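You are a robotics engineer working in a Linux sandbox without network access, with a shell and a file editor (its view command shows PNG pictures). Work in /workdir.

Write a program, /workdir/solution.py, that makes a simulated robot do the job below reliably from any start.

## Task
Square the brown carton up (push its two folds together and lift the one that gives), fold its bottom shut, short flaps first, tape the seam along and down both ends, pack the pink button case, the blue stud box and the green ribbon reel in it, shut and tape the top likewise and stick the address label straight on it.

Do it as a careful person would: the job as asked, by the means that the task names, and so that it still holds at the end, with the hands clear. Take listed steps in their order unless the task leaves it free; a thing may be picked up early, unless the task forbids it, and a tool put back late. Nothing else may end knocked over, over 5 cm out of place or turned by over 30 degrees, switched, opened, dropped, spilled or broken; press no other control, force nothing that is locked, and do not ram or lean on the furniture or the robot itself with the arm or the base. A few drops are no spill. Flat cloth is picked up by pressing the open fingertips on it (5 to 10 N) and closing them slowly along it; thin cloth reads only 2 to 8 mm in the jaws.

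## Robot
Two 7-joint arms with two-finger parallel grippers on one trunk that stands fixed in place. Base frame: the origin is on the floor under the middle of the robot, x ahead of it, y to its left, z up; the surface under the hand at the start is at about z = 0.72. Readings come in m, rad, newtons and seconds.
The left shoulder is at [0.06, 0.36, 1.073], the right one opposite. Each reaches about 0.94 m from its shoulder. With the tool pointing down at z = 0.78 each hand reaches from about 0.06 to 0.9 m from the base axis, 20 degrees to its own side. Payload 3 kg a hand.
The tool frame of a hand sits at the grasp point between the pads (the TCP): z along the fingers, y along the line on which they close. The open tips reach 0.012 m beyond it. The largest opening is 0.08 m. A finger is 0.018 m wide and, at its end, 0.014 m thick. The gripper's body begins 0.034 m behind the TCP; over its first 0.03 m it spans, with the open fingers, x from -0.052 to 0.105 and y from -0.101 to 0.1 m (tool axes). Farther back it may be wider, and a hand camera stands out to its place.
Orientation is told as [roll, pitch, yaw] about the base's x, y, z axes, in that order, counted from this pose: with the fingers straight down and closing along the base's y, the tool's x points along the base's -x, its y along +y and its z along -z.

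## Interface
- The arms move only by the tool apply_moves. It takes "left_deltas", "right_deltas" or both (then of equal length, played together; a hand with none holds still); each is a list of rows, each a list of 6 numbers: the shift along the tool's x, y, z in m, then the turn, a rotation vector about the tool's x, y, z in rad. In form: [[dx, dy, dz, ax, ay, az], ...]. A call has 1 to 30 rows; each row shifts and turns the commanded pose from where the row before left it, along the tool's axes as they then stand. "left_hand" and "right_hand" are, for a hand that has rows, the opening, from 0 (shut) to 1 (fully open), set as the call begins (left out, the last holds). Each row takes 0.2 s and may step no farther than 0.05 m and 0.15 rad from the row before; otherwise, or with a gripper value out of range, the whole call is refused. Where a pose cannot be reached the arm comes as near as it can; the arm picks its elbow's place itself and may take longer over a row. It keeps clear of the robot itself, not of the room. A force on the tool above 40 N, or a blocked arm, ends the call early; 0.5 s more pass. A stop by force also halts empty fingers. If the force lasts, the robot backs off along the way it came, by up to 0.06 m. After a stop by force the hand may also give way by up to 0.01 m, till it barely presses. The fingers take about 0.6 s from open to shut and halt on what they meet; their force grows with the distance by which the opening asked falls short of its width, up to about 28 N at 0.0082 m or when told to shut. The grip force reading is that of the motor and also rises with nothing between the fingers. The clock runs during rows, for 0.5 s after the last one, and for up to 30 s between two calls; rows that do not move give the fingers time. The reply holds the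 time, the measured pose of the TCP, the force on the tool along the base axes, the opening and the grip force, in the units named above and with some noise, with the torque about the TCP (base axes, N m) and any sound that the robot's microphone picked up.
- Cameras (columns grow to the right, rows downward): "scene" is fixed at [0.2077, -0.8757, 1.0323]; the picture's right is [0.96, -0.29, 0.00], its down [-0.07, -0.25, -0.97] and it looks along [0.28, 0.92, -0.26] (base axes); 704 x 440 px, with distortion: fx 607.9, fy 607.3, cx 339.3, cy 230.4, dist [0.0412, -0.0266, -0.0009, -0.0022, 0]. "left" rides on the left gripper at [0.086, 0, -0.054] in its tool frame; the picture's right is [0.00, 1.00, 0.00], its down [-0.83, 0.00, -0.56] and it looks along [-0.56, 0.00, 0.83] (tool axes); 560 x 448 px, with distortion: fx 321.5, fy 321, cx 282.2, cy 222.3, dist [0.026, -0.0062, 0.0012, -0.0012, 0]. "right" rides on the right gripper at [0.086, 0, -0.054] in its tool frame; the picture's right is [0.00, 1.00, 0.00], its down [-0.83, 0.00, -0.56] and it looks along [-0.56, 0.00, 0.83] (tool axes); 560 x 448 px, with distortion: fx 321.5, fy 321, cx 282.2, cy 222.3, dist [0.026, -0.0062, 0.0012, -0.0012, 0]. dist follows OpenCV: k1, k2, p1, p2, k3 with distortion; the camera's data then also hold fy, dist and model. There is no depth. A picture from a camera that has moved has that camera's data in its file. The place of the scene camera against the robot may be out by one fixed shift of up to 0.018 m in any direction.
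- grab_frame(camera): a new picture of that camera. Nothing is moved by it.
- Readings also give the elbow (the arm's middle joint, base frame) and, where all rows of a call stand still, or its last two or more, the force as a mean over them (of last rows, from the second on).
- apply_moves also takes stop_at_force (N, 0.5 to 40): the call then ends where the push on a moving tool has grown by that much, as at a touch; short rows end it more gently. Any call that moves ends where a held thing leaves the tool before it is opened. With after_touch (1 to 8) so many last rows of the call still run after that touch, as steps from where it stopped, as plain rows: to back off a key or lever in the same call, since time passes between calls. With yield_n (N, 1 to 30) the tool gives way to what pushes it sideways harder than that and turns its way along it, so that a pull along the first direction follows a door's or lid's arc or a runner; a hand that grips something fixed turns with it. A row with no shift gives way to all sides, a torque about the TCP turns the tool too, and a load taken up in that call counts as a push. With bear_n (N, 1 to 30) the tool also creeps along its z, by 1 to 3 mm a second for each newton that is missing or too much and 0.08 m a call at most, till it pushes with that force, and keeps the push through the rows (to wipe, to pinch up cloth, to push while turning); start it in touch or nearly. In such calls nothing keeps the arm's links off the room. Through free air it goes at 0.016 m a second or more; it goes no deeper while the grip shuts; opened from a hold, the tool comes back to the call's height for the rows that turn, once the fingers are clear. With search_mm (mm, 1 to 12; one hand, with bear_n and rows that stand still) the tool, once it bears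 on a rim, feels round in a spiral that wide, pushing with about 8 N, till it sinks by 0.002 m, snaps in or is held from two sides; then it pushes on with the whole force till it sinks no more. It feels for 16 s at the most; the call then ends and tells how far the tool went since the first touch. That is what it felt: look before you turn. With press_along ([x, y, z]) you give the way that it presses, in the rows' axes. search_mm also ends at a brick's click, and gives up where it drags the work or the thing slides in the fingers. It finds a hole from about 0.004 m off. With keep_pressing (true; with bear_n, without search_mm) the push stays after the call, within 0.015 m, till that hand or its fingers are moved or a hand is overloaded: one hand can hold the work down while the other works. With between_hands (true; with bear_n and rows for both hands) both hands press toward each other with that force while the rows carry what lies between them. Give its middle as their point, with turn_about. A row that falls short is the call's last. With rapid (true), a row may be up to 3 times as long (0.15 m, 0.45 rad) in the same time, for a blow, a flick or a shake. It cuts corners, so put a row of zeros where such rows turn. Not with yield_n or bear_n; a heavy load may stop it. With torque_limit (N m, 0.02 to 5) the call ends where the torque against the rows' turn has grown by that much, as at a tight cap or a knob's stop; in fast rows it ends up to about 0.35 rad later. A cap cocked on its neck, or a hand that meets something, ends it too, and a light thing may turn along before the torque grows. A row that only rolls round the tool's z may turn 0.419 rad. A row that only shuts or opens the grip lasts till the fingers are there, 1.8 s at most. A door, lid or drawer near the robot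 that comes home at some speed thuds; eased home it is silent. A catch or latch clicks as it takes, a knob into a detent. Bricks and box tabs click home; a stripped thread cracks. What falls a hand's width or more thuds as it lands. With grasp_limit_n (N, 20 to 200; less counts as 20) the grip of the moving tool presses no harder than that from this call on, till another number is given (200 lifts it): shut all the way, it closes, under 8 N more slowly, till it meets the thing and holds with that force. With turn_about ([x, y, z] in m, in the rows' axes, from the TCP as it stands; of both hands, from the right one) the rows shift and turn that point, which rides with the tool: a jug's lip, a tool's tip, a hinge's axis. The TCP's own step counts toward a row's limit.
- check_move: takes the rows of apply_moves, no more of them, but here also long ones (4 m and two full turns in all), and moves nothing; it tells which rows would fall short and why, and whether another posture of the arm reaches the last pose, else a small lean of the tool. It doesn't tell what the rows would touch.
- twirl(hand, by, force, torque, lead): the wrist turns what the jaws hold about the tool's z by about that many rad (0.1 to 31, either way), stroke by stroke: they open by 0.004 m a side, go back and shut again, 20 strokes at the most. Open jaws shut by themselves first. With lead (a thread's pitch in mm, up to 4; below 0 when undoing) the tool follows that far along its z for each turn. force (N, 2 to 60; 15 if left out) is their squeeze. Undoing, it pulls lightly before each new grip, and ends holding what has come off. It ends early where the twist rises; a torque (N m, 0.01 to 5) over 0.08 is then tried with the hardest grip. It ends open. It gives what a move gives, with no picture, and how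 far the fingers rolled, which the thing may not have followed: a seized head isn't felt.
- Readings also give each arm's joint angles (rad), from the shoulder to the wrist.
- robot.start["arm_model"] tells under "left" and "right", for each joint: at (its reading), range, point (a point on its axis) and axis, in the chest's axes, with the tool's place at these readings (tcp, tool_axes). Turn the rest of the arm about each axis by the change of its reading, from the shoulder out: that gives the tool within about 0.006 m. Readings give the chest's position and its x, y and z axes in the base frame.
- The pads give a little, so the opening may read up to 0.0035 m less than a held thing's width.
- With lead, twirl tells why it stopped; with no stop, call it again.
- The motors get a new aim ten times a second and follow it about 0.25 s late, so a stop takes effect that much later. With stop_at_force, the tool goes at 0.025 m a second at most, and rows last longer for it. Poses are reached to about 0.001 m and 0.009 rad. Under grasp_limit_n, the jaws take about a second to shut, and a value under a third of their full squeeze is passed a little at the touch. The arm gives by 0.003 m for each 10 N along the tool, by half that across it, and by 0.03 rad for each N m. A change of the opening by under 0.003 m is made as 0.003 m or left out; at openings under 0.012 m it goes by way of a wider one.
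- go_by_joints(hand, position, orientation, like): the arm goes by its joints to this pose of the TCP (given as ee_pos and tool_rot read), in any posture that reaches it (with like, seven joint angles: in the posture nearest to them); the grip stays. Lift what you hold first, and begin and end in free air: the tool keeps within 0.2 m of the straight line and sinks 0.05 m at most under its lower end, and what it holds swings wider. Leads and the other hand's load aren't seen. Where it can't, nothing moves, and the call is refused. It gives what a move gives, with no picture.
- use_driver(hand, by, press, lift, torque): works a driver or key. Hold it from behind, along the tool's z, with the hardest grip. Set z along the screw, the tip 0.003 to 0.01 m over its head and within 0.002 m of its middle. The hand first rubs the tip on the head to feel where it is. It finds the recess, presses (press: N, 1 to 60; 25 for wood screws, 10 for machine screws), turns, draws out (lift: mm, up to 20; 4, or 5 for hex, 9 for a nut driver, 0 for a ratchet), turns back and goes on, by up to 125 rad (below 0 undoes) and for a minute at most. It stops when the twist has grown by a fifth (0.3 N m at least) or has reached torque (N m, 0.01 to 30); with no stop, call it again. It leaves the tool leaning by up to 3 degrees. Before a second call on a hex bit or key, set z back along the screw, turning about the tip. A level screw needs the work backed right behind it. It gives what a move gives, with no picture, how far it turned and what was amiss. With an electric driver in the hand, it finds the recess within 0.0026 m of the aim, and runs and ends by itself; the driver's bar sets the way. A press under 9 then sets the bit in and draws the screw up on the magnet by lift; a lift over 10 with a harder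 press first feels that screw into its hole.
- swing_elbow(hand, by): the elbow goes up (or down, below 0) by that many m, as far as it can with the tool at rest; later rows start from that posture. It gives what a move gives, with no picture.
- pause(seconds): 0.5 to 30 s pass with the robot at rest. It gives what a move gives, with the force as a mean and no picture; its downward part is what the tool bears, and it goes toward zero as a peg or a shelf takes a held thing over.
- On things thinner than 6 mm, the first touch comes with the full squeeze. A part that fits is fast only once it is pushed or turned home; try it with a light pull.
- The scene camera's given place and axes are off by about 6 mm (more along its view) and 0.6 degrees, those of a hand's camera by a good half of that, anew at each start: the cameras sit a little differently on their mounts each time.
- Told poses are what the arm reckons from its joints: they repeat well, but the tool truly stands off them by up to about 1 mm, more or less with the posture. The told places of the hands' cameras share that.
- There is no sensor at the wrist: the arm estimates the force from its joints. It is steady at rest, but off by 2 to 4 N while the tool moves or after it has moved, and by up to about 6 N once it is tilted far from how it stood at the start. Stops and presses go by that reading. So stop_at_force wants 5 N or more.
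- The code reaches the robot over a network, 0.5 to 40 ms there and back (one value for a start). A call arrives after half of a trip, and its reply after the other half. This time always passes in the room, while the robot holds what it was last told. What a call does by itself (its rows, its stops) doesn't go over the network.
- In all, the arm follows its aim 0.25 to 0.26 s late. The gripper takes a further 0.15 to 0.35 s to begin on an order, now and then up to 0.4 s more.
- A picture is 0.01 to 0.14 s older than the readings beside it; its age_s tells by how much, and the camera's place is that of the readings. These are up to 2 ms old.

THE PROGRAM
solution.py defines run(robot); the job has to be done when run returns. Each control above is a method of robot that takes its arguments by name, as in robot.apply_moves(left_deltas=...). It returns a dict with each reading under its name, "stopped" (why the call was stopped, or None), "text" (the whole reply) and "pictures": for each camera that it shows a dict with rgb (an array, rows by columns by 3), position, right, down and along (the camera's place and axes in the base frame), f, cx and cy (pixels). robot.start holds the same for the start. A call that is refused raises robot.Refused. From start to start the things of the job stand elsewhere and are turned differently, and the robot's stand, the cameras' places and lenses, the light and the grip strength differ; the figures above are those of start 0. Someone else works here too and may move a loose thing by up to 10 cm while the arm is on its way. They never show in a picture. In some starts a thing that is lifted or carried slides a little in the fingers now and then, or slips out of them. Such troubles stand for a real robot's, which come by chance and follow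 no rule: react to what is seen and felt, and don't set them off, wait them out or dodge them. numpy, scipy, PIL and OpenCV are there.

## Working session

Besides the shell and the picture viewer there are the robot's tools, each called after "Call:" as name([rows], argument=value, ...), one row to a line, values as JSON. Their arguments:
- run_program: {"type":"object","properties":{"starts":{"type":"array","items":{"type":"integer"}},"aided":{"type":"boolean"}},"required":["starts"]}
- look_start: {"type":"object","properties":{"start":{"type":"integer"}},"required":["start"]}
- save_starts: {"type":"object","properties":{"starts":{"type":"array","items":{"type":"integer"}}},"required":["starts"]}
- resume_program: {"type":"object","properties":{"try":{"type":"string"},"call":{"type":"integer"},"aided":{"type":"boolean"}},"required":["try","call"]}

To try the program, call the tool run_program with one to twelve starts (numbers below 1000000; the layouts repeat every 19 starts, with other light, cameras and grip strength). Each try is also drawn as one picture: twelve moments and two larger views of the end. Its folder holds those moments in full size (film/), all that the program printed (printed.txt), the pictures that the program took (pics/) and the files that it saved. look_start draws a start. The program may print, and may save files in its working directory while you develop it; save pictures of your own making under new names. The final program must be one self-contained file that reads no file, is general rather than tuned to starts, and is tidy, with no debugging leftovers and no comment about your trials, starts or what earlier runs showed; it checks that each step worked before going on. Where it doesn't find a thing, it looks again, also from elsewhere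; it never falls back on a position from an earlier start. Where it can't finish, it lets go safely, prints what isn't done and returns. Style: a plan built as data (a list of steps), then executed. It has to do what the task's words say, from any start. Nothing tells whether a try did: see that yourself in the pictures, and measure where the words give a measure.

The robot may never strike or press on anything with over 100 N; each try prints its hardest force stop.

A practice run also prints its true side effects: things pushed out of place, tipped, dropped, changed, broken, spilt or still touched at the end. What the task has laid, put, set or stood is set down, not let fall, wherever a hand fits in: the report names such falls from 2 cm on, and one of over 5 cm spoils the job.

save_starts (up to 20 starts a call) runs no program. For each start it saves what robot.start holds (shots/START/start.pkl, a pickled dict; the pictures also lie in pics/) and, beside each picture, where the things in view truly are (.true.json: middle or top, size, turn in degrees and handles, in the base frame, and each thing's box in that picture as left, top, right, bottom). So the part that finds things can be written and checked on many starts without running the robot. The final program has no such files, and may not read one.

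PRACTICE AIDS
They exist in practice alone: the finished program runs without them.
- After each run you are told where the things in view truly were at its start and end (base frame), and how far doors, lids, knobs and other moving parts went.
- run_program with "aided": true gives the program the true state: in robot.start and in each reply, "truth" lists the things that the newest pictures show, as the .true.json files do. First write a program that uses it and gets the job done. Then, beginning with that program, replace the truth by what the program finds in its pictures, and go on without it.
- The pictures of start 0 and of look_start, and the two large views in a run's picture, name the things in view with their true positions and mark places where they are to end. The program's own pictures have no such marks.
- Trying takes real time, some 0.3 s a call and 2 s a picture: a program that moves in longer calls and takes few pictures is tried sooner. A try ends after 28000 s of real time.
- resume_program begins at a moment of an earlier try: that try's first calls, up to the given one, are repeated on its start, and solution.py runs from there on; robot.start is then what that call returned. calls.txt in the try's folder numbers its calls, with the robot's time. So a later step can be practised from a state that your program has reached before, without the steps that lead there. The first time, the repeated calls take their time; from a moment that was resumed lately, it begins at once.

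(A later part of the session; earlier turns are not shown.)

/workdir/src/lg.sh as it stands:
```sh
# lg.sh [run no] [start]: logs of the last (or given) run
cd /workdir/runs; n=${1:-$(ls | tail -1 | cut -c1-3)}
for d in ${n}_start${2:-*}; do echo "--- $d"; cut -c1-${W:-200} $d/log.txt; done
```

Call:
run_program(starts=[1,4,16,12,9,7], aided=true)

```text
start 1: the program ran to its end; ended at 159 s after 98 calls; force stops 0; side effects: none; picture: runs/084_start1/film.png
truly, at the start (base frame, m): pink button case middle [0.371, 0.165, 0.735], turned 65.0 degrees; brown carton inside top [0.39, -0.116, 0.793], turned -76.0 degrees; blue stud box middle [0.483, 0.107, 0.736], turned 115.0 degrees; green ribbon reel middle [0.608, -0.098, 0.734], turned -102.0 degrees; address label middle [0.631, 0.156, 0.795], turned -110.0 degrees; label feeder middle [0.656, 0.147, 0.757], turned -110.0 degrees; brown carton back wall middle [0.465, -0.242, 0.731], turned to 178.0 degrees (shut 90.0, open 0.0); brown carton back top flap middle [0.546, -0.221, 0.731], turned to 0.0 degrees (shut 90.0, open 0.0); red tape gun middle [0.504, -0.43, 0.749], turned 3.0 degrees; brown carton back bottom flap middle [0.384, -0.262, 0.731], turned to 0.0 degrees (shut 90.0, open 0.0); brown carton front top flap middle [0.512, -0.086, 0.722], turned to 0.0 degrees (shut 90.0, open 0.0); brown carton front bottom flap middle [0.35, -0.126, 0.722], turned to 0.0 degrees (shut 90.0, open 0.0); brown carton left wall middle [0.422, -0.072, 0.728], turned to 2.0 degrees (shut 90.0, open 0.0); brown carton left top flap middle [0.5, -0.053, 0.728], turned to 0.0 degrees (shut 90.0, open 0.0); brown carton left bottom flap middle [0.345, -0.091, 0.728], turned to 0.0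 degrees (shut 90.0, open 0.0); leaflet middle [0.793, -0.16, 0.853], turned -90.0 degrees
truly, at the end (base frame, m): brown carton middle [0.401, -0.06, 0.722], turned -87.0 degrees; pink button case middle [0.371, 0.165, 0.735], turned 65.0 degrees; brown carton inside top [0.359, -0.063, 0.793], turned -87.0 degrees; blue stud box middle [0.483, 0.107, 0.736], turned 115.0 degrees; green ribbon reel middle [0.624, -0.083, 0.734], turned -102.0 degrees; address label middle [0.631, 0.156, 0.795], turned -110.0 degrees; brown carton back bottom flap middle [0.325, -0.205, 0.731], turned to 0.0 degrees (shut 90.0, open 0.0); brown carton left wall middle [0.399, -0.025, 0.728], turned to 2.0 degrees (shut 90.0, open 0.0); brown carton back wall middle [0.408, -0.2, 0.731], turned to 178.0 degrees (shut 90.0, open 0.0); brown carton left top flap middle [0.479, -0.021, 0.728], turned to 0.0 degrees (shut 90.0, open 0.0); brown carton left bottom flap middle [0.319, -0.03, 0.728], turned to 0.0 degrees (shut 90.0, open 0.0); brown carton front top flap middle [0.485, -0.056, 0.722], turned to 0.0 degrees (shut 90.0, open 0.0); brown carton front bottom flap middle [0.317, -0.065, 0.722], turned to 0.1 degrees (shut 90.0, open 0.0); brown carton back top flap middle [0.492, -0.196, 0.731], turned to 0.0 degrees (shut 90.0, open 0.0)
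truly, parts that move: brown carton back wall turns from 90 (shut) to 0 (open) degrees: 178 at the start, 178 to 178 on the way, 178 at the end; brown carton back top flap turns from 90 (shut) to 0 (open) degrees: 0 at the start, 0 to 0 on the way, 0 at the end; brown carton back bottom flap turns from 90 (shut) to 0 (open) degrees: 0 at the start, 0 to 0 on the way, 0 at the end; brown carton front top flap turns from 90 (shut) to 0 (open) degrees: 0 at the start, 0 to 0 on the way, 0 at the end; brown carton front bottom flap turns from 90 (shut) to 0 (open) degrees: 0 at the start, 0 to 0.1 on the way, 0.1 at the end; brown carton left wall turns from 90 (shut) to 0 (open) degrees: 2 at the start, 2 to 2 on the way, 2 at the end; brown carton left top flap turns from 90 (shut) to 0 (open) degrees: 0 at the start, 0 to 0 on the way, 0 at the end; brown carton left bottom flap turns from 90 (shut) to 0 (open) degrees: 0 at the start, 0 to 0 on the way, 0 at the end

start 4: the program ran to its end; ended at 162 s after 97 calls; force stops 0; side effects: none; picture: runs/084_start4/film.png
truly, at the start (base frame, m): brown carton middle [0.477, -0.091, 0.722], turned -113.0 degrees; pink button case middle [0.377, 0.191, 0.735], turned -152.0 degrees; brown carton inside top [0.439, -0.074, 0.793], turned -113.0 degrees; blue stud box middle [0.482, 0.138, 0.736], turned 89.0 degrees; green ribbon reel middle [0.657, 0.01, 0.734], turned -70.0 degrees; address label middle [0.639, 0.155, 0.795], turned -91.0 degrees; brown carton back top flap middle [0.499, -0.252, 0.731], turned to 0.0 degrees (shut 90.0, open 0.0); brown carton front top flap middle [0.554, -0.123, 0.722], turned to 0.0 degrees (shut 90.0, open 0.0); brown carton left top flap middle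 [0.565, -0.09, 0.728], turned to 0.0 degrees (shut 90.0, open 0.0); brown carton back wall middle [0.422, -0.219, 0.731], turned to 178.0 degrees (shut 90.0, open 0.0); leaflet middle [0.793, -0.16, 0.853], turned -90.0 degrees; brown carton left wall middle [0.491, -0.058, 0.728], turned to 2.0 degrees (shut 90.0, open 0.0); red tape gun middle [0.505, -0.428, 0.749], turned 8.0 degrees; label feeder middle [0.665, 0.155, 0.757], turned -91.0 degrees; brown carton back bottom flap middle [0.345, -0.186, 0.731], turned to 0.0 degrees (shut 90.0, open 0.0); brown carton front bottom flap middle [0.4, -0.058, 0.722], turned to 0.0 degrees (shut 90.0, open 0.0)
truly, at the end (base frame, m): pink button case middle [0.377, 0.191, 0.735], turned -152.0 degrees; brown carton inside top [0.355, 0.022, 0.793], turned -89.0 degrees; blue stud box middle [0.484, 0.173, 0.736], turned 90.0 degrees; green ribbon reel middle [0.642, 0.025, 0.734], turned -70.0 degrees; address label middle [0.639, 0.155, 0.795], turned -91.0 degrees; brown carton back wall middle [0.398, -0.064, 0.835], turned to 128.4 degrees (shut 90.0, open 0.0); brown carton back top flap middle [0.482, -0.063, 0.835], turned to 0.0 degrees (shut 90.0, open 0.0); brown carton back bottom flap middle [0.314, -0.065, 0.835], turned to 0.0 degrees (shut 90.0, open 0.0); brown carton left wall middle [0.396, 0.086, 0.78], turned to 51.6 degrees (shut 90.0, open 0.0); brown carton right bottom flap middle [0.319, -0.128, 0.777], turned to 0.0 degrees (shut 90.0, open 0.0); brown carton right wall middle [0.399, -0.127, 0.777], turned to 51.6 degrees (shut 90.0, open 0.0); brown carton left top flap middle [0.476, 0.086, 0.779], turned to 0.8 degrees (shut 90.0, open 0.0); brown carton left bottom flap middle [0.316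, 0.085, 0.78], turned to 0.0 degrees (shut 90.0, open 0.0); brown carton right top flap middle [0.478, -0.126, 0.777], turned to -0.0 degrees (shut 90.0, open 0.0); brown carton front top flap middle [0.481, 0.024, 0.722], turned to 0.3 degrees (shut 90.0, open 0.0); brown carton front bottom flap middle [0.313, 0.022, 0.722], turned to 0.2 degrees (shut 90.0, open 0.0)
truly, parts that move: brown carton back top flap turns from 90 (shut) to 0 (open) degrees: 0 at the start, 0 to 0 on the way, 0 at the end; brown carton front top flap turns from 90 (shut) to 0 (open) degrees: 0 at the start, 0 to 0.3 on the way, 0.3 at the end; brown carton left top flap turns from 90 (shut) to 0 (open) degrees: 0 at the start, 0 to 0.8 on the way, 0.8 at the end; brown carton back wall turns from 90 (shut) to 0 (open) degrees: 178 at the start, 89.4 to 178 on the way, 128.4 at the end; brown carton left wall turns from 90 (shut) to 0 (open) degrees: 2 at the start, 2 to 90.6 on the way, 51.6 at the end; brown carton back bottom flap turns from 90 (shut) to 0 (open) degrees: 0 at the start, 0 to 0 on the way, 0 at the end; brown carton front bottom flap turns from 90 (shut) to 0 (open) degrees: 0 at the start, 0 to 0.2 on the way, 0.2 at the end; brown carton left bottom flap turns from 90 (shut) to 0 (open) degrees: 0 at the start, 0 to 0 on the way, 0 at the end

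start 16: the program ran to its end; ended at 123 s after 82 calls; force stops 1, the hardest at 40 N; side effects: none; picture: runs/084_start16/film.png
truly, at the start (base frame, m): brown carton middle [0.397, -0.105, 0.722], turned -84.0 degrees; pink button case middle [0.308, 0.106, 0.735], turned -179.0 degrees; brown carton inside top [0.356, -0.11, 0.793], turned -84.0 degrees; blue stud box middle [0.413, 0.121, 0.736], turned 164.0 degrees; green ribbon reel middle [0.577, 0.012, 0.734], turned -59.0 degrees; address label middle [0.585, 0.147, 0.795], turned -80.0 degrees; leaflet middle [0.743, -0.16, 0.853], turned -90.0 degrees; label feeder middle [0.611, 0.152, 0.757], turned -80.0 degrees; brown carton back top flap middle [0.496, -0.235, 0.731], turned to 0.0 degrees (shut 90.0, open 0.0); red tape gun middle [0.463, -0.451, 0.749], turned 2.0 degrees; brown carton back wall middle [0.413, -0.244, 0.731], turned to 178.0 degrees (shut 90.0, open 0.0); brown carton front top flap middle [0.481, -0.096, 0.722], turned to 0.0 degrees (shut 90.0, open 0.0); brown carton left top flap middle [0.473, -0.062, 0.728], turned to 0.0 degrees (shut 90.0, open 0.0); red thread cone middle [0.582, -0.568, 0.774], turned -90.0 degrees; brown carton back bottom flap middle [0.33, -0.254, 0.731], turned to 0.0 degrees (shut 90.0, open 0.0); brown carton left wall middle [0.394, -0.07, 0.728], turned to 2.0 degrees (shut 90.0, open 0.0)
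truly, at the end (base frame, m): brown carton middle [0.373, -0.026, 0.722], turned -86.0 degrees; pink button case middle [0.308, 0.106, 0.735], turned -179.0 degrees; brown carton inside top [0.331, -0.029, 0.793], turned -86.0 degrees; blue stud box middle [0.413, 0.121, 0.736], turned 165.0 degrees; green ribbon reel middle [0.577, 0.012, 0.734], turned -59.0 degrees; address label middle [0.585, 0.147, 0.795], turned -80.0 degrees; brown carton back bottom flap middle [0.297, -0.139, 0.815], turned to 0.0 degrees (shut 90.0, open 0.0); brown carton back wall middle [0.38, -0.133, 0.815], turned to 140.1 degrees (shut 90.0, open 0.0); brown carton back top flap middle [0.464, -0.128, 0.815], turned to 0.0 degrees (shut 90.0, open 0.0); brown carton left wall middle [0.37, 0.026, 0.77], turned to 39.9 degrees (shut 90.0, open 0.0); brown carton right bottom flap middle [0.304, -0.191, 0.767], turned to 0.0 degrees (shut 90.0, open 0.0); brown carton left top flap middle [0.45, 0.031, 0.77], turned to 0.1 degrees (shut 90.0, open 0.0); brown carton left bottom flap middle [0.29, 0.021, 0.77], turned to 0.0 degrees (shut 90.0, open 0.0); brown carton right wall middle [0.384, -0.186, 0.767], turned to 39.9 degrees (shut 90.0, open 0.0); brown carton right top flap middle [0.463, -0.181, 0.767], turned to 0.0 degrees (shut 90.0, open 0.0); brown carton front top flap middle [0.457, -0.021, 0.722], turned to 0.2 degrees (shut 90.0, open 0.0)
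truly, parts that move: brown carton back top flap turns from 90 (shut) to 0 (open) degrees: 0 at the start, 0 to 0 on the way, 0 at the end; brown carton back wall turns from 90 (shut) to 0 (open) degrees: 178 at the start, 91.2 to 178 on the way, 140.1 at the end; brown carton front top flap turns from 90 (shut) to 0 (open) degrees: 0 at the start, 0 to 0.2 on the way, 0.2 at the end; brown carton left top flap turns from 90 (shut) to 0 (open) degrees: 0 at the start, 0 to 0.1 on the way, 0.1 at the end; brown carton back bottom flap turns from 90 (shut) to 0 (open) degrees: 0 at the start, 0 to 0 on the way, 0 at the end; brown carton left wall turns from 90 (shut) to 0 (open) degrees: 2 at the start, 2 to 88.8 on the way, 39.9 at the end; brown carton left bottom flap turns from 90 (shut) to 0 (open) degrees: 0 at the start, 0 to 0 on the way, 0 at the end; brown carton front bottom flap turns from 90 (shut) to 0 (open) degrees: 0 at the start, 0 to 0.1 on the way, 0.1 at the end

start 12: the program ran to its end; ended at 159 s after 92 calls; force stops 0; side effects: none; picture: runs/084_start12/film.png
truly, at the start (base frame, m): brown carton middle [0.501, -0.203, 0.722], turned -77.0 degrees; pink button case middle [0.421, 0.045, 0.735], turned 63.0 degrees; brown carton inside top [0.46, -0.212, 0.793], turned -77.0 degrees; blue stud box middle [0.571, 0.022, 0.736], turned 23.0 degrees; green ribbon reel middle [0.675, -0.128, 0.734], turned -11.0 degrees; address label middle [0.696, 0.031, 0.795], turned -89.0 degrees; brown carton back bottom flap middle [0.45, -0.358, 0.731], turned to 0.0 degrees (shut 90.0, open 0.0); brown carton back wall middle [0.532, -0.339, 0.731], turned to 178.0 degrees (shut 90.0, open 0.0); red tape gun middle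 [0.539, -0.528, 0.749], turned 5.0 degrees; brown carton back top flap middle [0.614, -0.321, 0.731], turned to 0.0 degrees (shut 90.0, open 0.0); brown carton front bottom flap middle [0.419, -0.221, 0.722], turned to 0.0 degrees (shut 90.0, open 0.0); brown carton left bottom flap middle [0.415, -0.186, 0.728], turned to 0.0 degrees (shut 90.0, open 0.0); brown carton left wall middle [0.493, -0.169, 0.728], turned to 2.0 degrees (shut 90.0, open 0.0); brown carton front top flap middle [0.583, -0.184, 0.722], turned to 0.0 degrees (shut 90.0, open 0.0); label feeder middle [0.722, 0.031, 0.757], turned -89.0 degrees; brown carton left top flap middle [0.571, -0.151, 0.728], turned to 0.0 degrees (shut 90.0, open 0.0)
truly, at the end (base frame, m): brown carton middle [0.463, -0.079, 0.722], turned -89.0 degrees; pink button case middle [0.418, 0.064, 0.735], turned 165.0 degrees; brown carton inside top [0.421, -0.081, 0.793], turned -89.0 degrees; blue stud box middle [0.572, 0.055, 0.736], turned 0.0 degrees; green ribbon reel middle [0.675, -0.128, 0.734], turned -11.0 degrees; address label middle [0.696, 0.031, 0.795], turned -89.0 degrees; brown carton back wall middle [0.466, -0.164, 0.837], turned to 127.2 degrees (shut 90.0, open 0.0); brown carton back bottom flap middle [0.382, -0.166, 0.837], turned to 0.0 degrees (shut 90.0, open 0.0); brown carton back top flap middle [0.549, -0.162, 0.837], turned to 0.0 degrees (shut 90.0, open 0.0); brown carton left wall middle [0.462, -0.015, 0.781], turned to 52.8 degrees (shut 90.0, open 0.0); brown carton right bottom flap middle [0.387, -0.23, 0.778], turned to 0.0 degrees (shut 90.0, open 0.0); brown carton right wall middle [0.467, -0.228, 0.778], turned to 52.8 degrees (shut 90.0, open 0.0); brown carton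 left top flap middle [0.542, -0.014, 0.78], turned to 0.9 degrees (shut 90.0, open 0.0); brown carton left bottom flap middle [0.382, -0.017, 0.781], turned to 0.0 degrees (shut 90.0, open 0.0); brown carton right top flap middle [0.547, -0.226, 0.778], turned to -0.0 degrees (shut 90.0, open 0.0); brown carton front top flap middle [0.547, -0.077, 0.722], turned to 0.2 degrees (shut 90.0, open 0.0)
truly, parts that move: brown carton back bottom flap turns from 90 (shut) to 0 (open) degrees: 0 at the start, 0 to 0 on the way, 0 at the end; brown carton back wall turns from 90 (shut) to 0 (open) degrees: 178 at the start, 89.4 to 178 on the way, 127.2 at the end; brown carton back top flap turns from 90 (shut) to 0 (open) degrees: 0 at the start, 0 to 0 on the way, 0 at the end; brown carton front bottom flap turns from 90 (shut) to 0 (open) degrees: 0 at the start, 0 to 0.2 on the way, 0.2 at the end; brown carton left bottom flap turns from 90 (shut) to 0 (open) degrees: 0 at the start, 0 to 0 on the way, 0 at the end; brown carton left wall turns from 90 (shut) to 0 (open) degrees: 2 at the start, 2 to 90.6 on the way, 52.8 at the end; brown carton front top flap turns from 90 (shut) to 0 (open) degrees: 0 at the start, 0 to 0.2 on the way, 0.2 at the end; brown carton left top flap turns from 90 (shut) to 0 (open) degrees: 0 at the start, 0 to 0.9 on the way, 0.9 at the end

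start 9: the program ran to its end; ended at 118 s after 74 calls; force stops 2, the hardest at 46 N; side effects: carton right is still touched; picture: runs/084_start9/film.png
truly, at the start (base frame, m): brown carton middle [0.486, -0.144, 0.722], turned -63.0 degrees; pink button case middle [0.441, 0.038, 0.735], turned 51.0 degrees; brown carton inside top [0.448, -0.163, 0.793], turned -63.0 degrees; blue stud box middle [0.583, 0.06, 0.736], turned 79.0 degrees; green ribbon reel middle [0.469, 0.142, 0.734], turned -72.0 degrees; address label middle [0.703, 0.104, 0.795], turned -90.0 degrees; brown carton back wall middle [0.549, -0.269, 0.731], turned to 178.0 degrees (shut 90.0, open 0.0); brown carton back top flap middle [0.624, -0.231, 0.731], turned to 0.0 degrees (shut 90.0, open 0.0); brown carton back bottom flap middle [0.474, -0.307, 0.731], turned to 0.0 degrees (shut 90.0, open 0.0); label feeder middle [0.729, 0.104, 0.757], turned -90.0 degrees; red tape gun middle [0.534, -0.49, 0.749], turned 9.0 degrees; leaflet middle [0.828, -0.256, 0.853], turned -94.0 degrees; brown carton front top flap middle [0.561, -0.106, 0.722], turned to 0.0 degrees (shut 90.0, open 0.0); brown carton front bottom flap middle [0.411, -0.182, 0.722], turned to 0.0 degrees (shut 90.0, open 0.0); brown carton left wall middle [0.47, -0.113, 0.728], turned to 2.0 degrees (shut 90.0, open 0.0); brown carton left top flap middle [0.541, -0.077, 0.728], turned to 0.0 degrees (shut 90.0, open 0.0)
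truly, at the end (base frame, m): brown carton middle [0.457, -0.095, 0.722], turned -87.0 degrees; pink button case middle [0.396, 0.082, 0.735], turned -9.0 degrees; blue stud box middle [0.583, 0.06, 0.736], turned 79.0 degrees; address label middle [0.703, 0.104, 0.795], turned -90.0 degrees; brown carton right wall middle [0.462, -0.199, 0.794], turned to 91.7 degrees (shut 90.0, open 0.0); brown carton right bottom flap middle [0.383, -0.203, 0.793], turned to 0.0 degrees (shut 90.0, open 0.0); brown carton right top flap middle [0.542, -0.196, 0.793], turned to -0.0 degrees (shut 90.0, open 0.0); brown carton back wall middle [0.457, -0.091, 0.865], turned to 88.3 degrees (shut 90.0, open 0.0); brown carton back bottom flap middle [0.373, -0.095, 0.865], turned to 0.0 degrees (shut 90.0, open 0.0); brown carton back top flap middle [0.541, -0.087, 0.865], turned to 0.0 degrees (shut 90.0, open 0.0); brown carton left wall middle [0.452, 0.014, 0.794], turned to 91.7 degrees (shut 90.0, open 0.0); brown carton left bottom flap middle [0.372, 0.01, 0.794], turned to 0.0 degrees (shut 90.0, open 0.0); brown carton left top flap middle [0.532, 0.018, 0.794], turned to 0.3 degrees (shut 90.0, open 0.0); brown carton front bottom flap middle [0.374, -0.099, 0.722], turned to 0.2 degrees (shut 90.0, open 0.0); brown carton front top flap middle [0.541, -0.091, 0.722], turned to 0.2 degrees (shut 90.0, open 0.0); red tape gun middle [0.534, -0.49, 0.749], turned 9.0 degrees
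truly, parts that move: brown carton back wall turns from 90 (shut) to 0 (open) degrees: 178 at the start, 76.8 to 178 on the way, 88.3 at the end; brown carton back top flap turns from 90 (shut) to 0 (open) degrees: 0 at the start, 0 to 0 on the way, 0 at the end; brown carton back bottom flap turns from 90 (shut) to 0 (open) degrees: 0 at the start, 0 to 0 on the way, 0 at the end; brown carton front top flap turns from 90 (shut) to 0 (open) degrees: 0 at the start, 0 to 0.2 on the way, 0.2 at the end; brown carton front bottom flap turns from 90 (shut) to 0 (open) degrees: 0 at the start, 0 to 0.2 on the way, 0.2 at the end; brown carton left wall turns from 90 (shut) to 0 (open) degrees: 2 at the start, 2 to 103.2 on the way, 91.7 at the end; brown carton left top flap turns from 90 (shut) to 0 (open) degrees: 0 at the start, 0 to 0.3 on the way, 0.3 at the end; brown carton left bottom flap turns from 90 (shut) to 0 (open) degrees: 0 at the start, 0 to 0 on the way, 0 at the end

start 7: the program ran to its end; ended at 28 s after 25 calls; force stops 0; side effects: none; picture: runs/084_start7/film.png
truly, at the start (base frame, m): brown carton middle [0.516, -0.107, 0.722], turned -86.0 degrees; pink button case middle [0.417, 0.127, 0.735], turned 147.0 degrees; brown carton inside top [0.474, -0.109, 0.793], turned -86.0 degrees; blue stud box middle [0.518, 0.065, 0.736], turned 108.0 degrees; green ribbon reel middle [0.697, -0.033, 0.734], turned -74.0 degrees; address label middle [0.669, 0.108, 0.795], turned -86.0 degrees; label feeder middle [0.695, 0.11, 0.757], turned -86.0 degrees; brown carton back bottom flap middle [0.441, -0.252, 0.731], turned to 0.0 degrees (shut 90.0, open 0.0); brown carton back wall middle [0.525, -0.246, 0.731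], turned to 178.0 degrees (shut 90.0, open 0.0); brown carton back top flap middle [0.609, -0.241, 0.731], turned to 0.0 degrees (shut 90.0, open 0.0); brown carton front bottom flap middle [0.433, -0.112, 0.722], turned to 0.0 degrees (shut 90.0, open 0.0); red tape gun middle [0.549, -0.463, 0.749], turned 8.0 degrees; brown carton left bottom flap middle [0.435, -0.077, 0.728], turned to 0.0 degrees (shut 90.0, open 0.0); brown carton left wall middle [0.514, -0.072, 0.728], turned to 2.0 degrees (shut 90.0, open 0.0); brown carton front top flap middle [0.6, -0.102, 0.722], turned to 0.0 degrees (shut 90.0, open 0.0); brown carton left top flap middle [0.594, -0.067, 0.728], turned to 0.0 degrees (shut 90.0, open 0.0)
truly, at the end (base frame, m): brown carton middle [0.516, -0.107, 0.722], turned -86.0 degrees; pink button case middle [0.417, 0.127, 0.735], turned 147.0 degrees; brown carton inside top [0.474, -0.109, 0.793], turned -86.0 degrees; blue stud box middle [0.518, 0.065, 0.736], turned 108.0 degrees; green ribbon reel middle [0.697, -0.033, 0.734], turned -74.0 degrees; address label middle [0.669, 0.108, 0.795], turned -86.0 degrees; brown carton back bottom flap middle [0.441, -0.252, 0.731], turned to 0.0 degrees (shut 90.0, open 0.0); brown carton back wall middle [0.525, -0.246, 0.731], turned to 178.0 degrees (shut 90.0, open 0.0); red tape gun middle [0.549, -0.463, 0.749], turned 8.0 degrees; brown carton back top flap middle [0.609, -0.241, 0.731], turned to 0.0 degrees (shut 90.0, open 0.0); brown carton front bottom flap middle [0.433, -0.112, 0.722], turned to 0.0 degrees (shut 90.0, open 0.0); brown carton left bottom flap middle [0.435, -0.077, 0.728], turned to 0.0 degrees (shut 90.0, open 0.0); brown carton left wall middle [0.514,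 -0.072, 0.728], turned to 2.0 degrees (shut 90.0, open 0.0); brown carton front top flap middle [0.6, -0.102, 0.722], turned to 0.0 degrees (shut 90.0, open 0.0); brown carton left top flap middle [0.594, -0.067, 0.728], turned to 0.0 degrees (shut 90.0, open 0.0)
truly, parts that move: brown carton back bottom flap turns from 90 (shut) to 0 (open) degrees: 0 at the start, 0 to 0 on the way, 0 at the end; brown carton back wall turns from 90 (shut) to 0 (open) degrees: 178 at the start, 178 to 178 on the way, 178 at the end; brown carton back top flap turns from 90 (shut) to 0 (open) degrees: 0 at the start, 0 to 0 on the way, 0 at the end; brown carton front bottom flap turns from 90 (shut) to 0 (open) degrees: 0 at the start, 0 to 0 on the way, 0 at the end; brown carton left bottom flap turns from 90 (shut) to 0 (open) degrees: 0 at the start, 0 to 0 on the way, 0 at the end; brown carton left wall turns from 90 (shut) to 0 (open) degrees: 2 at the start, 2 to 2 on the way, 2 at the end; brown carton front top flap turns from 90 (shut) to 0 (open) degrees: 0 at the start, 0 to 0 on the way, 0 at the end; brown carton left top flap turns from 90 (shut) to 0 (open) degrees: 0 at the start, 0 to 0 on the way, 0 at the end
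```

```bash
cd /workdir; W=150 bash src/lg.sh 084 | grep -v "^== [012] \|places\|see " 
```

```text
--- 084_start1
   (43 green ribbon reel 0.608 -0.098 0.734 -102.0 -> 0.624 -0.083 0.734 -102.0 t0)
== 3 @60 t=88 (133s) square the carton up
   room 64 12
   [65] l p=0.393 0.070 0.751 e=-0.1 0.5 -0.4 F=0.5 -0.4 0.2 g=0.0479
   [65] r p=0.413 -0.324 0.749 e=-0.6 -0.3 0.4 F=1.0 -0.7 -1.4 g=0.0479
   [68] l p=0.393 0.070 0.735 e=-0.2 0.2 -0.4 F=-0.5 -0.6 0.0 g=0.0479
   [68] r p=0.414 -0.323 0.737 e=-0.2 0.1 0.4 F=0.4 0.3 -0.8 g=0.0479
   [69] l p=0.395 0.058 0.734 e=0.3 3.3 -0.9 F=-1.0 9.7 0.7 g=0.0479
   [69] r p=0.413 -0.312 0.738 e=0.3 -4.5 1.6 F=0.3 -11.2 -1.8 g=0.0479
   [70] l p=0.394 0.059 0.736 e=-0.2 -0.9 0.4 F=-0.7 0.5 -0.2 g=0.0479
   [70] r p=0.412 -0.293 0.802 e=-0.3 0.1 0.8 F=-0.4 -0.2 -1.0 g=0.0479
   [71] l p=0.394 0.058 0.742 e=0.0 -0.5 0.0 F=-0.6 0.6 0.3 g=0.0479
   [71] r p=0.409 -0.230 0.861 e=-0.4 -0.3 0.4 F=-1.2 0.5 -0.6 g=0.0479
   [72] r p=0.407 -0.194 0.867 e=-0.2 -0.3 0.4 F=-0.8 -0.6 0.1 g=0.0479
   [73] l p=0.390 0.141 0.950 e=-0.1 -0.1 0.5 F=0.2 0.4 0.5 g=0.0479
   [74] r p=0.403 -0.120 0.833 e=-0.3 0.1 -0.2 F=-0.5 -0.4 0.2 g=0.0479
   [76] r p=0.408 -0.218 0.983 e=-0.7 -0.7 1.0 F=-0.3 0.3 -1.5 g=0.0479
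   REFUSED 79 go_by_joints: it found no way there; nothing moved right -0.63 -1.08 -0.14 1.13 -0.28 0.60 -0.56
   [81] r p=-0.201 -0.288 1.895 e=0.7 -0.2 0.5 F=-3.3 5.0 0.3 g=0.0479
   room 84 72
   [85] l p=0.343 0.003 1.052 e=-0.2 0.0 -0.5 F=-0.3 -0.1 -0.4 g=0.0799
   [85] r p=0.342 -0.203 1.053 e=-0.7 0.0 0.2 F=0.0 0.2 -0.2 g=0.0799
   room 89 94
   [90] l p=0.313 0.006 1.161 e=-0.1 -0.3 -0.0 F=-0.1 0.6 -0.4 g=0.0799
   [90] r p=0.402 -0.239 1.161 e=-0.3 0.2 -0.3 F=-0.2 0.8 -0.2 g=0.0799
   room 94 46
   [95] l p=0.403 0.014 1.113 e=0.7 -0.2 -0.5 F=0.8 -0.1 0.0 g=0.0799
   [95] r p=0.329 -0.187 1.113 e=-0.3 -0.0 -0.1 F=-0.4 -0.5 1.7 g=0.0799
Could not square the carton up: the squared carton is not to be seen
== end @97 t=159 (224s) cpu 8 {'go_by_joints': 94, 'apply_moves': 89, 'grab_frame': 25, 'pause': 6}
--- 084_start12
== 3 @60 t=104 (173s) square the carton up
   room 63 16
   [64] l p=0.463 -0.018 0.751 e=-0.2 -0.5 -0.1 F=-2.6 -0.1 -0.3 g=0.0479
   [64] r p=0.484 -0.410 0.749 e=0.0 -0.2 0.3 F=0.4 -0.9 0.3 g=0.0476
   [67] l p=0.464 -0.018 0.735 e=0.3 -0.9 -0.2 F=-2.0 0.4 0.9 g=0.0479
   [67] r p=0.484 -0.410 0.736 e=0.1 -0.1 -0.4 F=-0.8 1.8 0.6 g=0.0476
   [68] l p=0.465 -0.029 0.734 e=0.6 3.6 -1.1 F=-2.3 11.1 0.7 g=0.0479
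   [68] r p=0.483 -0.399 0.737 e=0.3 -5.2 1.0 F=-0.8 -8.9 -0.9 g=0.0476
   [69] l p=0.464 -0.024 0.734 e=-0.4 3.1 -1.6 F=-1.7 7.3 -2.5 g=0.0479
   [69] r p=0.483 -0.384 0.803 e=0.8 -3.5 1.1 F=-0.2 -9.9 -0.3 g=0.0476
   [70] l p=0.465 -0.029 0.743 e=0.8 0.3 0.9 F=-1.2 6.6 0.7 g=0.0479
   [70] r p=0.479 -0.318 0.861 e=0.1 -1.8 1.1 F=-1.0 -6.6 -1.5 g=0.0476
   [71] r p=0.479 -0.286 0.873 e=2.2 -5.9 6.1 F=-0.3 -17.9 10.6 g=0.0476
   [72] l p=0.460 0.054 0.950 e=-0.1 -0.0 0.2 F=-1.7 -1.3 0.5 g=0.0479
   [73] r p=0.473 -0.208 0.834 e=0.1 -0.5 0.6 F=-0.7 -1.1 -0.7 g=0.0476
   [75] r p=0.478 -0.305 0.983 e=-0.3 -0.6 1.0 F=-2.8 0.2 -2.1 g=0.0476
   room 79 72
   [80] l p=0.412 -0.084 1.052 e=-0.3 -0.4 -0.6 F=-0.8 1.4 0.5 g=0.0801
   [80] r p=0.413 -0.290 1.053 e=-0.1 -0.1 0.1 F=0.0 1.3 -1.1 g=0.0798
   (81 pink button case 0.421 0.045 0.735 152.0 -> 0.418 0.064 0.735 165.0 t0)
   (81 blue stud box 0.571 0.022 0.736 23.0 -> 0.572 0.055 0.736 0.0 t0)
   room 84 75
   [85] l p=0.383 -0.081 1.161 e=-0.1 -0.3 -0.2 F=-1.0 2.0 -2.1 g=0.0801
   [85] r p=0.472 -0.326 1.161 e=0.1 0.1 0.1 F=-0.7 0.5 -0.3 g=0.0798
   room 89 46
   [90] l p=0.472 -0.073 1.113 e=-0.1 0.1 -0.2 F=-1.4 1.7 1.2 g=0.0801
   [90] r p=0.399 -0.274 1.113 e=0.2 -0.1 -0.1 F=1.2 0.4 0.7 g=0.0798
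Could not square the carton up: the squared carton is not to be seen
== end @92 t=159 (265s) cpu 23 {'go_by_joints': 104, 'apply_moves': 106, 'grab_frame': 23, 'pause': 9}
--- 084_start16
== 3 @49 t=66 (110s) square the carton up
   room 52 12
   [53] l p=0.368 0.054 0.751 e=0.4 0.2 -0.4 F=1.6 -0.4 0.0 g=0.0479
   [53] r p=0.395 -0.339 0.748 e=0.5 0.0 -0.1 F=0.5 -2.0 2.4 g=0.0479
   [56] l p=0.367 0.054 0.735 e=0.1 -0.0 -0.1 F=0.6 -0.8 1.5 g=0.0479
   [56] r p=0.395 -0.340 0.737 e=-0.0 -0.7 0.2 F=0.9 -1.7 1.3 g=0.0479
   [57] l p=0.368 0.043 0.734 e=-0.4 4.2 -1.0 F=-0.1 12.0 0.6 g=0.0479
   [57] r p=0.395 -0.327 0.738 e=1.2 -4.4 1.8 F=0.9 -15.1 0.6 g=0.0479
   [58] l p=0.368 0.046 0.734 e=-0.2 1.4 -1.1 F=0.6 5.3 -1.9 g=0.0479
   [58] r p=0.393 -0.310 0.802 e=-0.2 -1.3 0.8 F=0.4 -8.8 0.7 g=0.0479
   [59] l p=0.369 0.043 0.743 e=0.7 0.5 0.8 F=-0.2 4.5 1.1 g=0.0479
   [59] r p=0.388 -0.247 0.860 e=0.0 -1.7 0.3 F=0.5 -6.8 2.0 g=0.0479
   [60] r p=0.390 -0.214 0.872 e=3.8 -4.9 5.5 F=1.0 -22.7 21.4 g=0.0479
   [61] l p=0.363 0.124 0.951 e=0.3 -0.4 0.7 F=-0.4 -0.3 0.2 g=0.0479
   STOP 62 stopped in row 5 (right hand): the force on the tool passed its limit at 40 N (the readings are from after the stop); the commanded pose is
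   [63] r p=0.385 -0.187 0.862 e=0.8 -1.2 -0.1 F=0.6 -1.3 2.4 g=0.0479
   [64] r p=0.382 -0.137 0.832 e=1.1 -1.4 -0.5 F=0.4 -1.2 0.4 g=0.0479
   [64] r p=0.382 -0.137 0.832 e=1.1 -1.4 -0.5 F=0.4 -1.2 0.4 g=0.0479
   [66] r p=0.388 -0.234 0.983 e=0.7 -1.0 1.0 F=2.0 -2.1 0.2 g=0.0479
   room 69 72
   [70] l p=0.320 -0.013 1.053 e=0.1 -0.0 0.3 F=0.5 -0.1 0.6 g=0.0802
   [70] r p=0.319 -0.219 1.053 e=-0.3 -0.1 -0.2 F=-1.0 -0.3 1.6 g=0.0802
   room 74 94
   [75] l p=0.289 -0.009 1.160 e=-0.1 0.0 -0.4 F=1.1 -0.1 -0.1 g=0.0802
   [75] r p=0.379 -0.256 1.161 e=0.1 -0.3 -0.2 F=0.0 -0.7 -1.2 g=0.0802
   room 79 46
   [80] l p=0.379 -0.001 1.113 e=0.3 0.5 -0.1 F=0.0 -0.7 -1.1 g=0.0802
   [80] r p=0.306 -0.203 1.113 e=0.4 0.4 -0.2 F=0.3 -1.7 2.8 g=0.0802
Could not square the carton up: the squared carton is not to be seen
== end @82 t=123 (207s) cpu 5 {'go_by_joints': 83, 'apply_moves': 93, 'grab_frame': 24, 'pause': 2}
--- 084_start4
   room 28 8
   (39 green ribbon reel 0.657 0.010 0.734 -70.0 -> 0.642 0.025 0.734 -70.0 t0)
== 3 @59 t=91 (143s) square the carton up
   room 63 12
   [64] l p=0.394 0.077 0.751 e=-0.6 -0.3 -0.4 F=0.4 -0.6 0.9 g=0.048
   [64] r p=0.415 -0.315 0.748 e=-0.2 -0.1 -0.3 F=0.1 -0.5 0.1 g=0.048
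   [67] l p=0.395 0.078 0.734 e=0.6 -0.1 -1.0 F=-1.7 -0.2 3.0 g=0.048
   [67] r p=0.415 -0.315 0.737 e=0.0 -0.1 0.2 F=1.1 -0.1 -0.2 g=0.048
   [68] l p=0.395 0.067 0.734 e=-0.0 3.7 -1.1 F=-0.6 12.1 2.3 g=0.048
   [68] r p=0.414 -0.304 0.737 e=0.1 -5.0 0.9 F=1.5 -12.0 -0.7 g=0.048
   [69] l p=0.395 0.069 0.734 e=0.4 0.6 -1.2 F=-2.2 5.7 0.2 g=0.048
   [69] r p=0.413 -0.288 0.803 e=-0.4 -2.1 1.2 F=0.7 -5.9 0.8 g=0.048
   [70] l p=0.396 0.067 0.742 e=0.5 0.9 -0.1 F=0.0 3.7 0.9 g=0.048
   [70] r p=0.410 -0.224 0.861 e=-0.1 -2.2 0.9 F=1.4 -6.1 0.6 g=0.048
   [71] r p=0.410 -0.192 0.873 e=1.3 -6.1 6.1 F=1.7 -15.9 17.3 g=0.048
   [72] l p=0.391 0.148 0.950 e=0.2 -0.7 0.3 F=-1.0 -3.0 0.4 g=0.048
   [73] r p=0.404 -0.112 0.834 e=-0.1 -0.3 0.8 F=0.9 -0.4 -0.2 g=0.048
   [75] r p=0.409 -0.210 0.982 e=-0.1 -0.6 0.5 F=0.8 0.3 -0.6 g=0.048
   REFUSED 78 go_by_joints: it found no way there; nothing moved right -0.63 -1.07 -0.14 1.13 -0.28 0.59 -0.56
   [80] r p=-0.199 -0.290 1.896 e=-0.4 0.5 -0.5 F=1.1 1.6 -5.7 g=0.048
   room 83 72
   [84] l p=0.344 0.011 1.052 e=0.1 -0.2 -0.3 F=-1.6 -0.1 0.7 g=0.08
   [84] r p=0.344 -0.195 1.053 e=0.1 -0.1 0.1 F=-0.2 0.6 0.5 g=0.08
   (85 blue stud box 0.482 0.138 0.736 89.0 -> 0.484 0.173 0.736 90.0 t0)
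   room 88 94
   [89] l p=0.314 0.015 1.161 e=0.0 0.4 -0.2 F=-0.4 -1.4 1.9 g=0.08
   [89] r p=0.404 -0.231 1.161 e=0.1 0.0 0.3 F=0.2 0.0 0.6 g=0.08
   room 93 46
   [94] l p=0.404 0.022 1.113 e=0.1 -0.4 0.0 F=-1.2 -2.0 2.4 g=0.08
   [94] r p=0.330 -0.179 1.113 e=0.0 -0.2 0.1 F=0.5 -0.3 1.1 g=0.08
Could not square the carton up: the squared carton is not to be seen
== end @96 t=162 (255s) cpu 9 {'go_by_joints': 109, 'apply_moves': 110, 'grab_frame': 23, 'pause': 3}
--- 084_start7
Traceback (most recent call last):
  File "solution.py", line 1583, in run
    try: execute(job, [logged(i, s) for i, s in enumerate(PLAN)][first:])
         ~~~~~~~^^^^^^^^^^^^^^^^^^^^^^^^^^^^^^^^^^^^^^^^^^^^^^^^^^^^^^^^^
  File "solution.py", line 1410, in execute
    step.action(job, *step.arguments)
    ~~~~~~~~~~~^^^^^^^^^^^^^^^^^^^^^^
  File "solution.py", line 1577, in action
    r = step.action(job, *a)
  File "solution.py", line 1233, in survey
    for name, state in self.eyes.survey().items():
                       ~~~~~~~~~~~~~~~~^^
  File "solution.py", line 1473, in survey
    del rig.obstacles['unknown']; L = T['leaflet']['centre']; Dev.L = L
                                      ~^^^^^^^^^^^
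KeyError: 'leaflet'

== end @25 t=28 (45s) cpu 1 {'go_by_joints': 28, 'apply_moves': 9, 'grab_frame': 8}
--- 084_start9
   (42 pink button case 0.441 0.038 0.735 51.0 -> 0.396 0.082 0.735 -9.0 t0)
== 3 @59 t=85 (129s) square the carton up
   room 63 14
   [64] l p=0.447 0.022 0.751 e=-0.2 0.1 -0.1 F=0.2 0.0 0.4 g=0.0478
   [64] r p=0.468 -0.371 0.748 e=-0.2 -0.1 -0.4 F=0.7 -0.1 1.1 g=0.048
   [67] l p=0.447 0.022 0.735 e=-0.4 0.1 0.0 F=-0.9 -0.1 1.0 g=0.0478
   [67] r p=0.468 -0.372 0.737 e=0.3 -0.5 0.3 F=0.7 -0.1 2.1 g=0.048
   [68] l p=0.448 0.011 0.734 e=-0.5 3.6 -1.1 F=-0.9 9.7 2.5 g=0.0478
   [68] r p=0.467 -0.359 0.738 e=0.1 -4.1 1.5 F=0.9 -10.4 0.2 g=0.048
   [69] l p=0.448 0.015 0.734 e=-0.5 3.1 -1.5 F=0.2 9.9 -2.4 g=0.0478
   [69] r p=0.467 -0.345 0.803 e=0.2 -3.9 1.8 F=0.9 -10.9 0.6 g=0.048
   [70] l p=0.449 0.010 0.743 e=0.4 -0.0 0.9 F=-1.0 4.0 1.5 g=0.0478
   [70] r p=0.463 -0.280 0.861 e=-0.1 -2.2 1.1 F=0.4 -6.9 0.7 g=0.048
   [71] r p=0.462 -0.248 0.873 e=0.7 -6.8 6.2 F=1.5 -19.2 12.5 g=0.048
   [72] l p=0.444 0.092 0.951 e=-0.2 -0.9 0.6 F=0.4 0.9 0.4 g=0.0478
   STOP 73 stopped in row 10 (right hand): the force on the tool passed its limit at 41 N (the readings are from after the stop); the commanded pose i
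   STOP 74 stopped in row 9 (right hand): the force on the tool passed its limit at 46 N (the readings are from after the stop); the commanded pose is
Could not square the carton up: stopped in row 9 (right hand): the force on the tool passed its limit at 46 N (the readings are from after the stop); 
== end @74 t=118 (186s) cpu 9 {'go_by_joints': 64, 'apply_moves': 92, 'grab_frame': 18, 'pause': 3}
```

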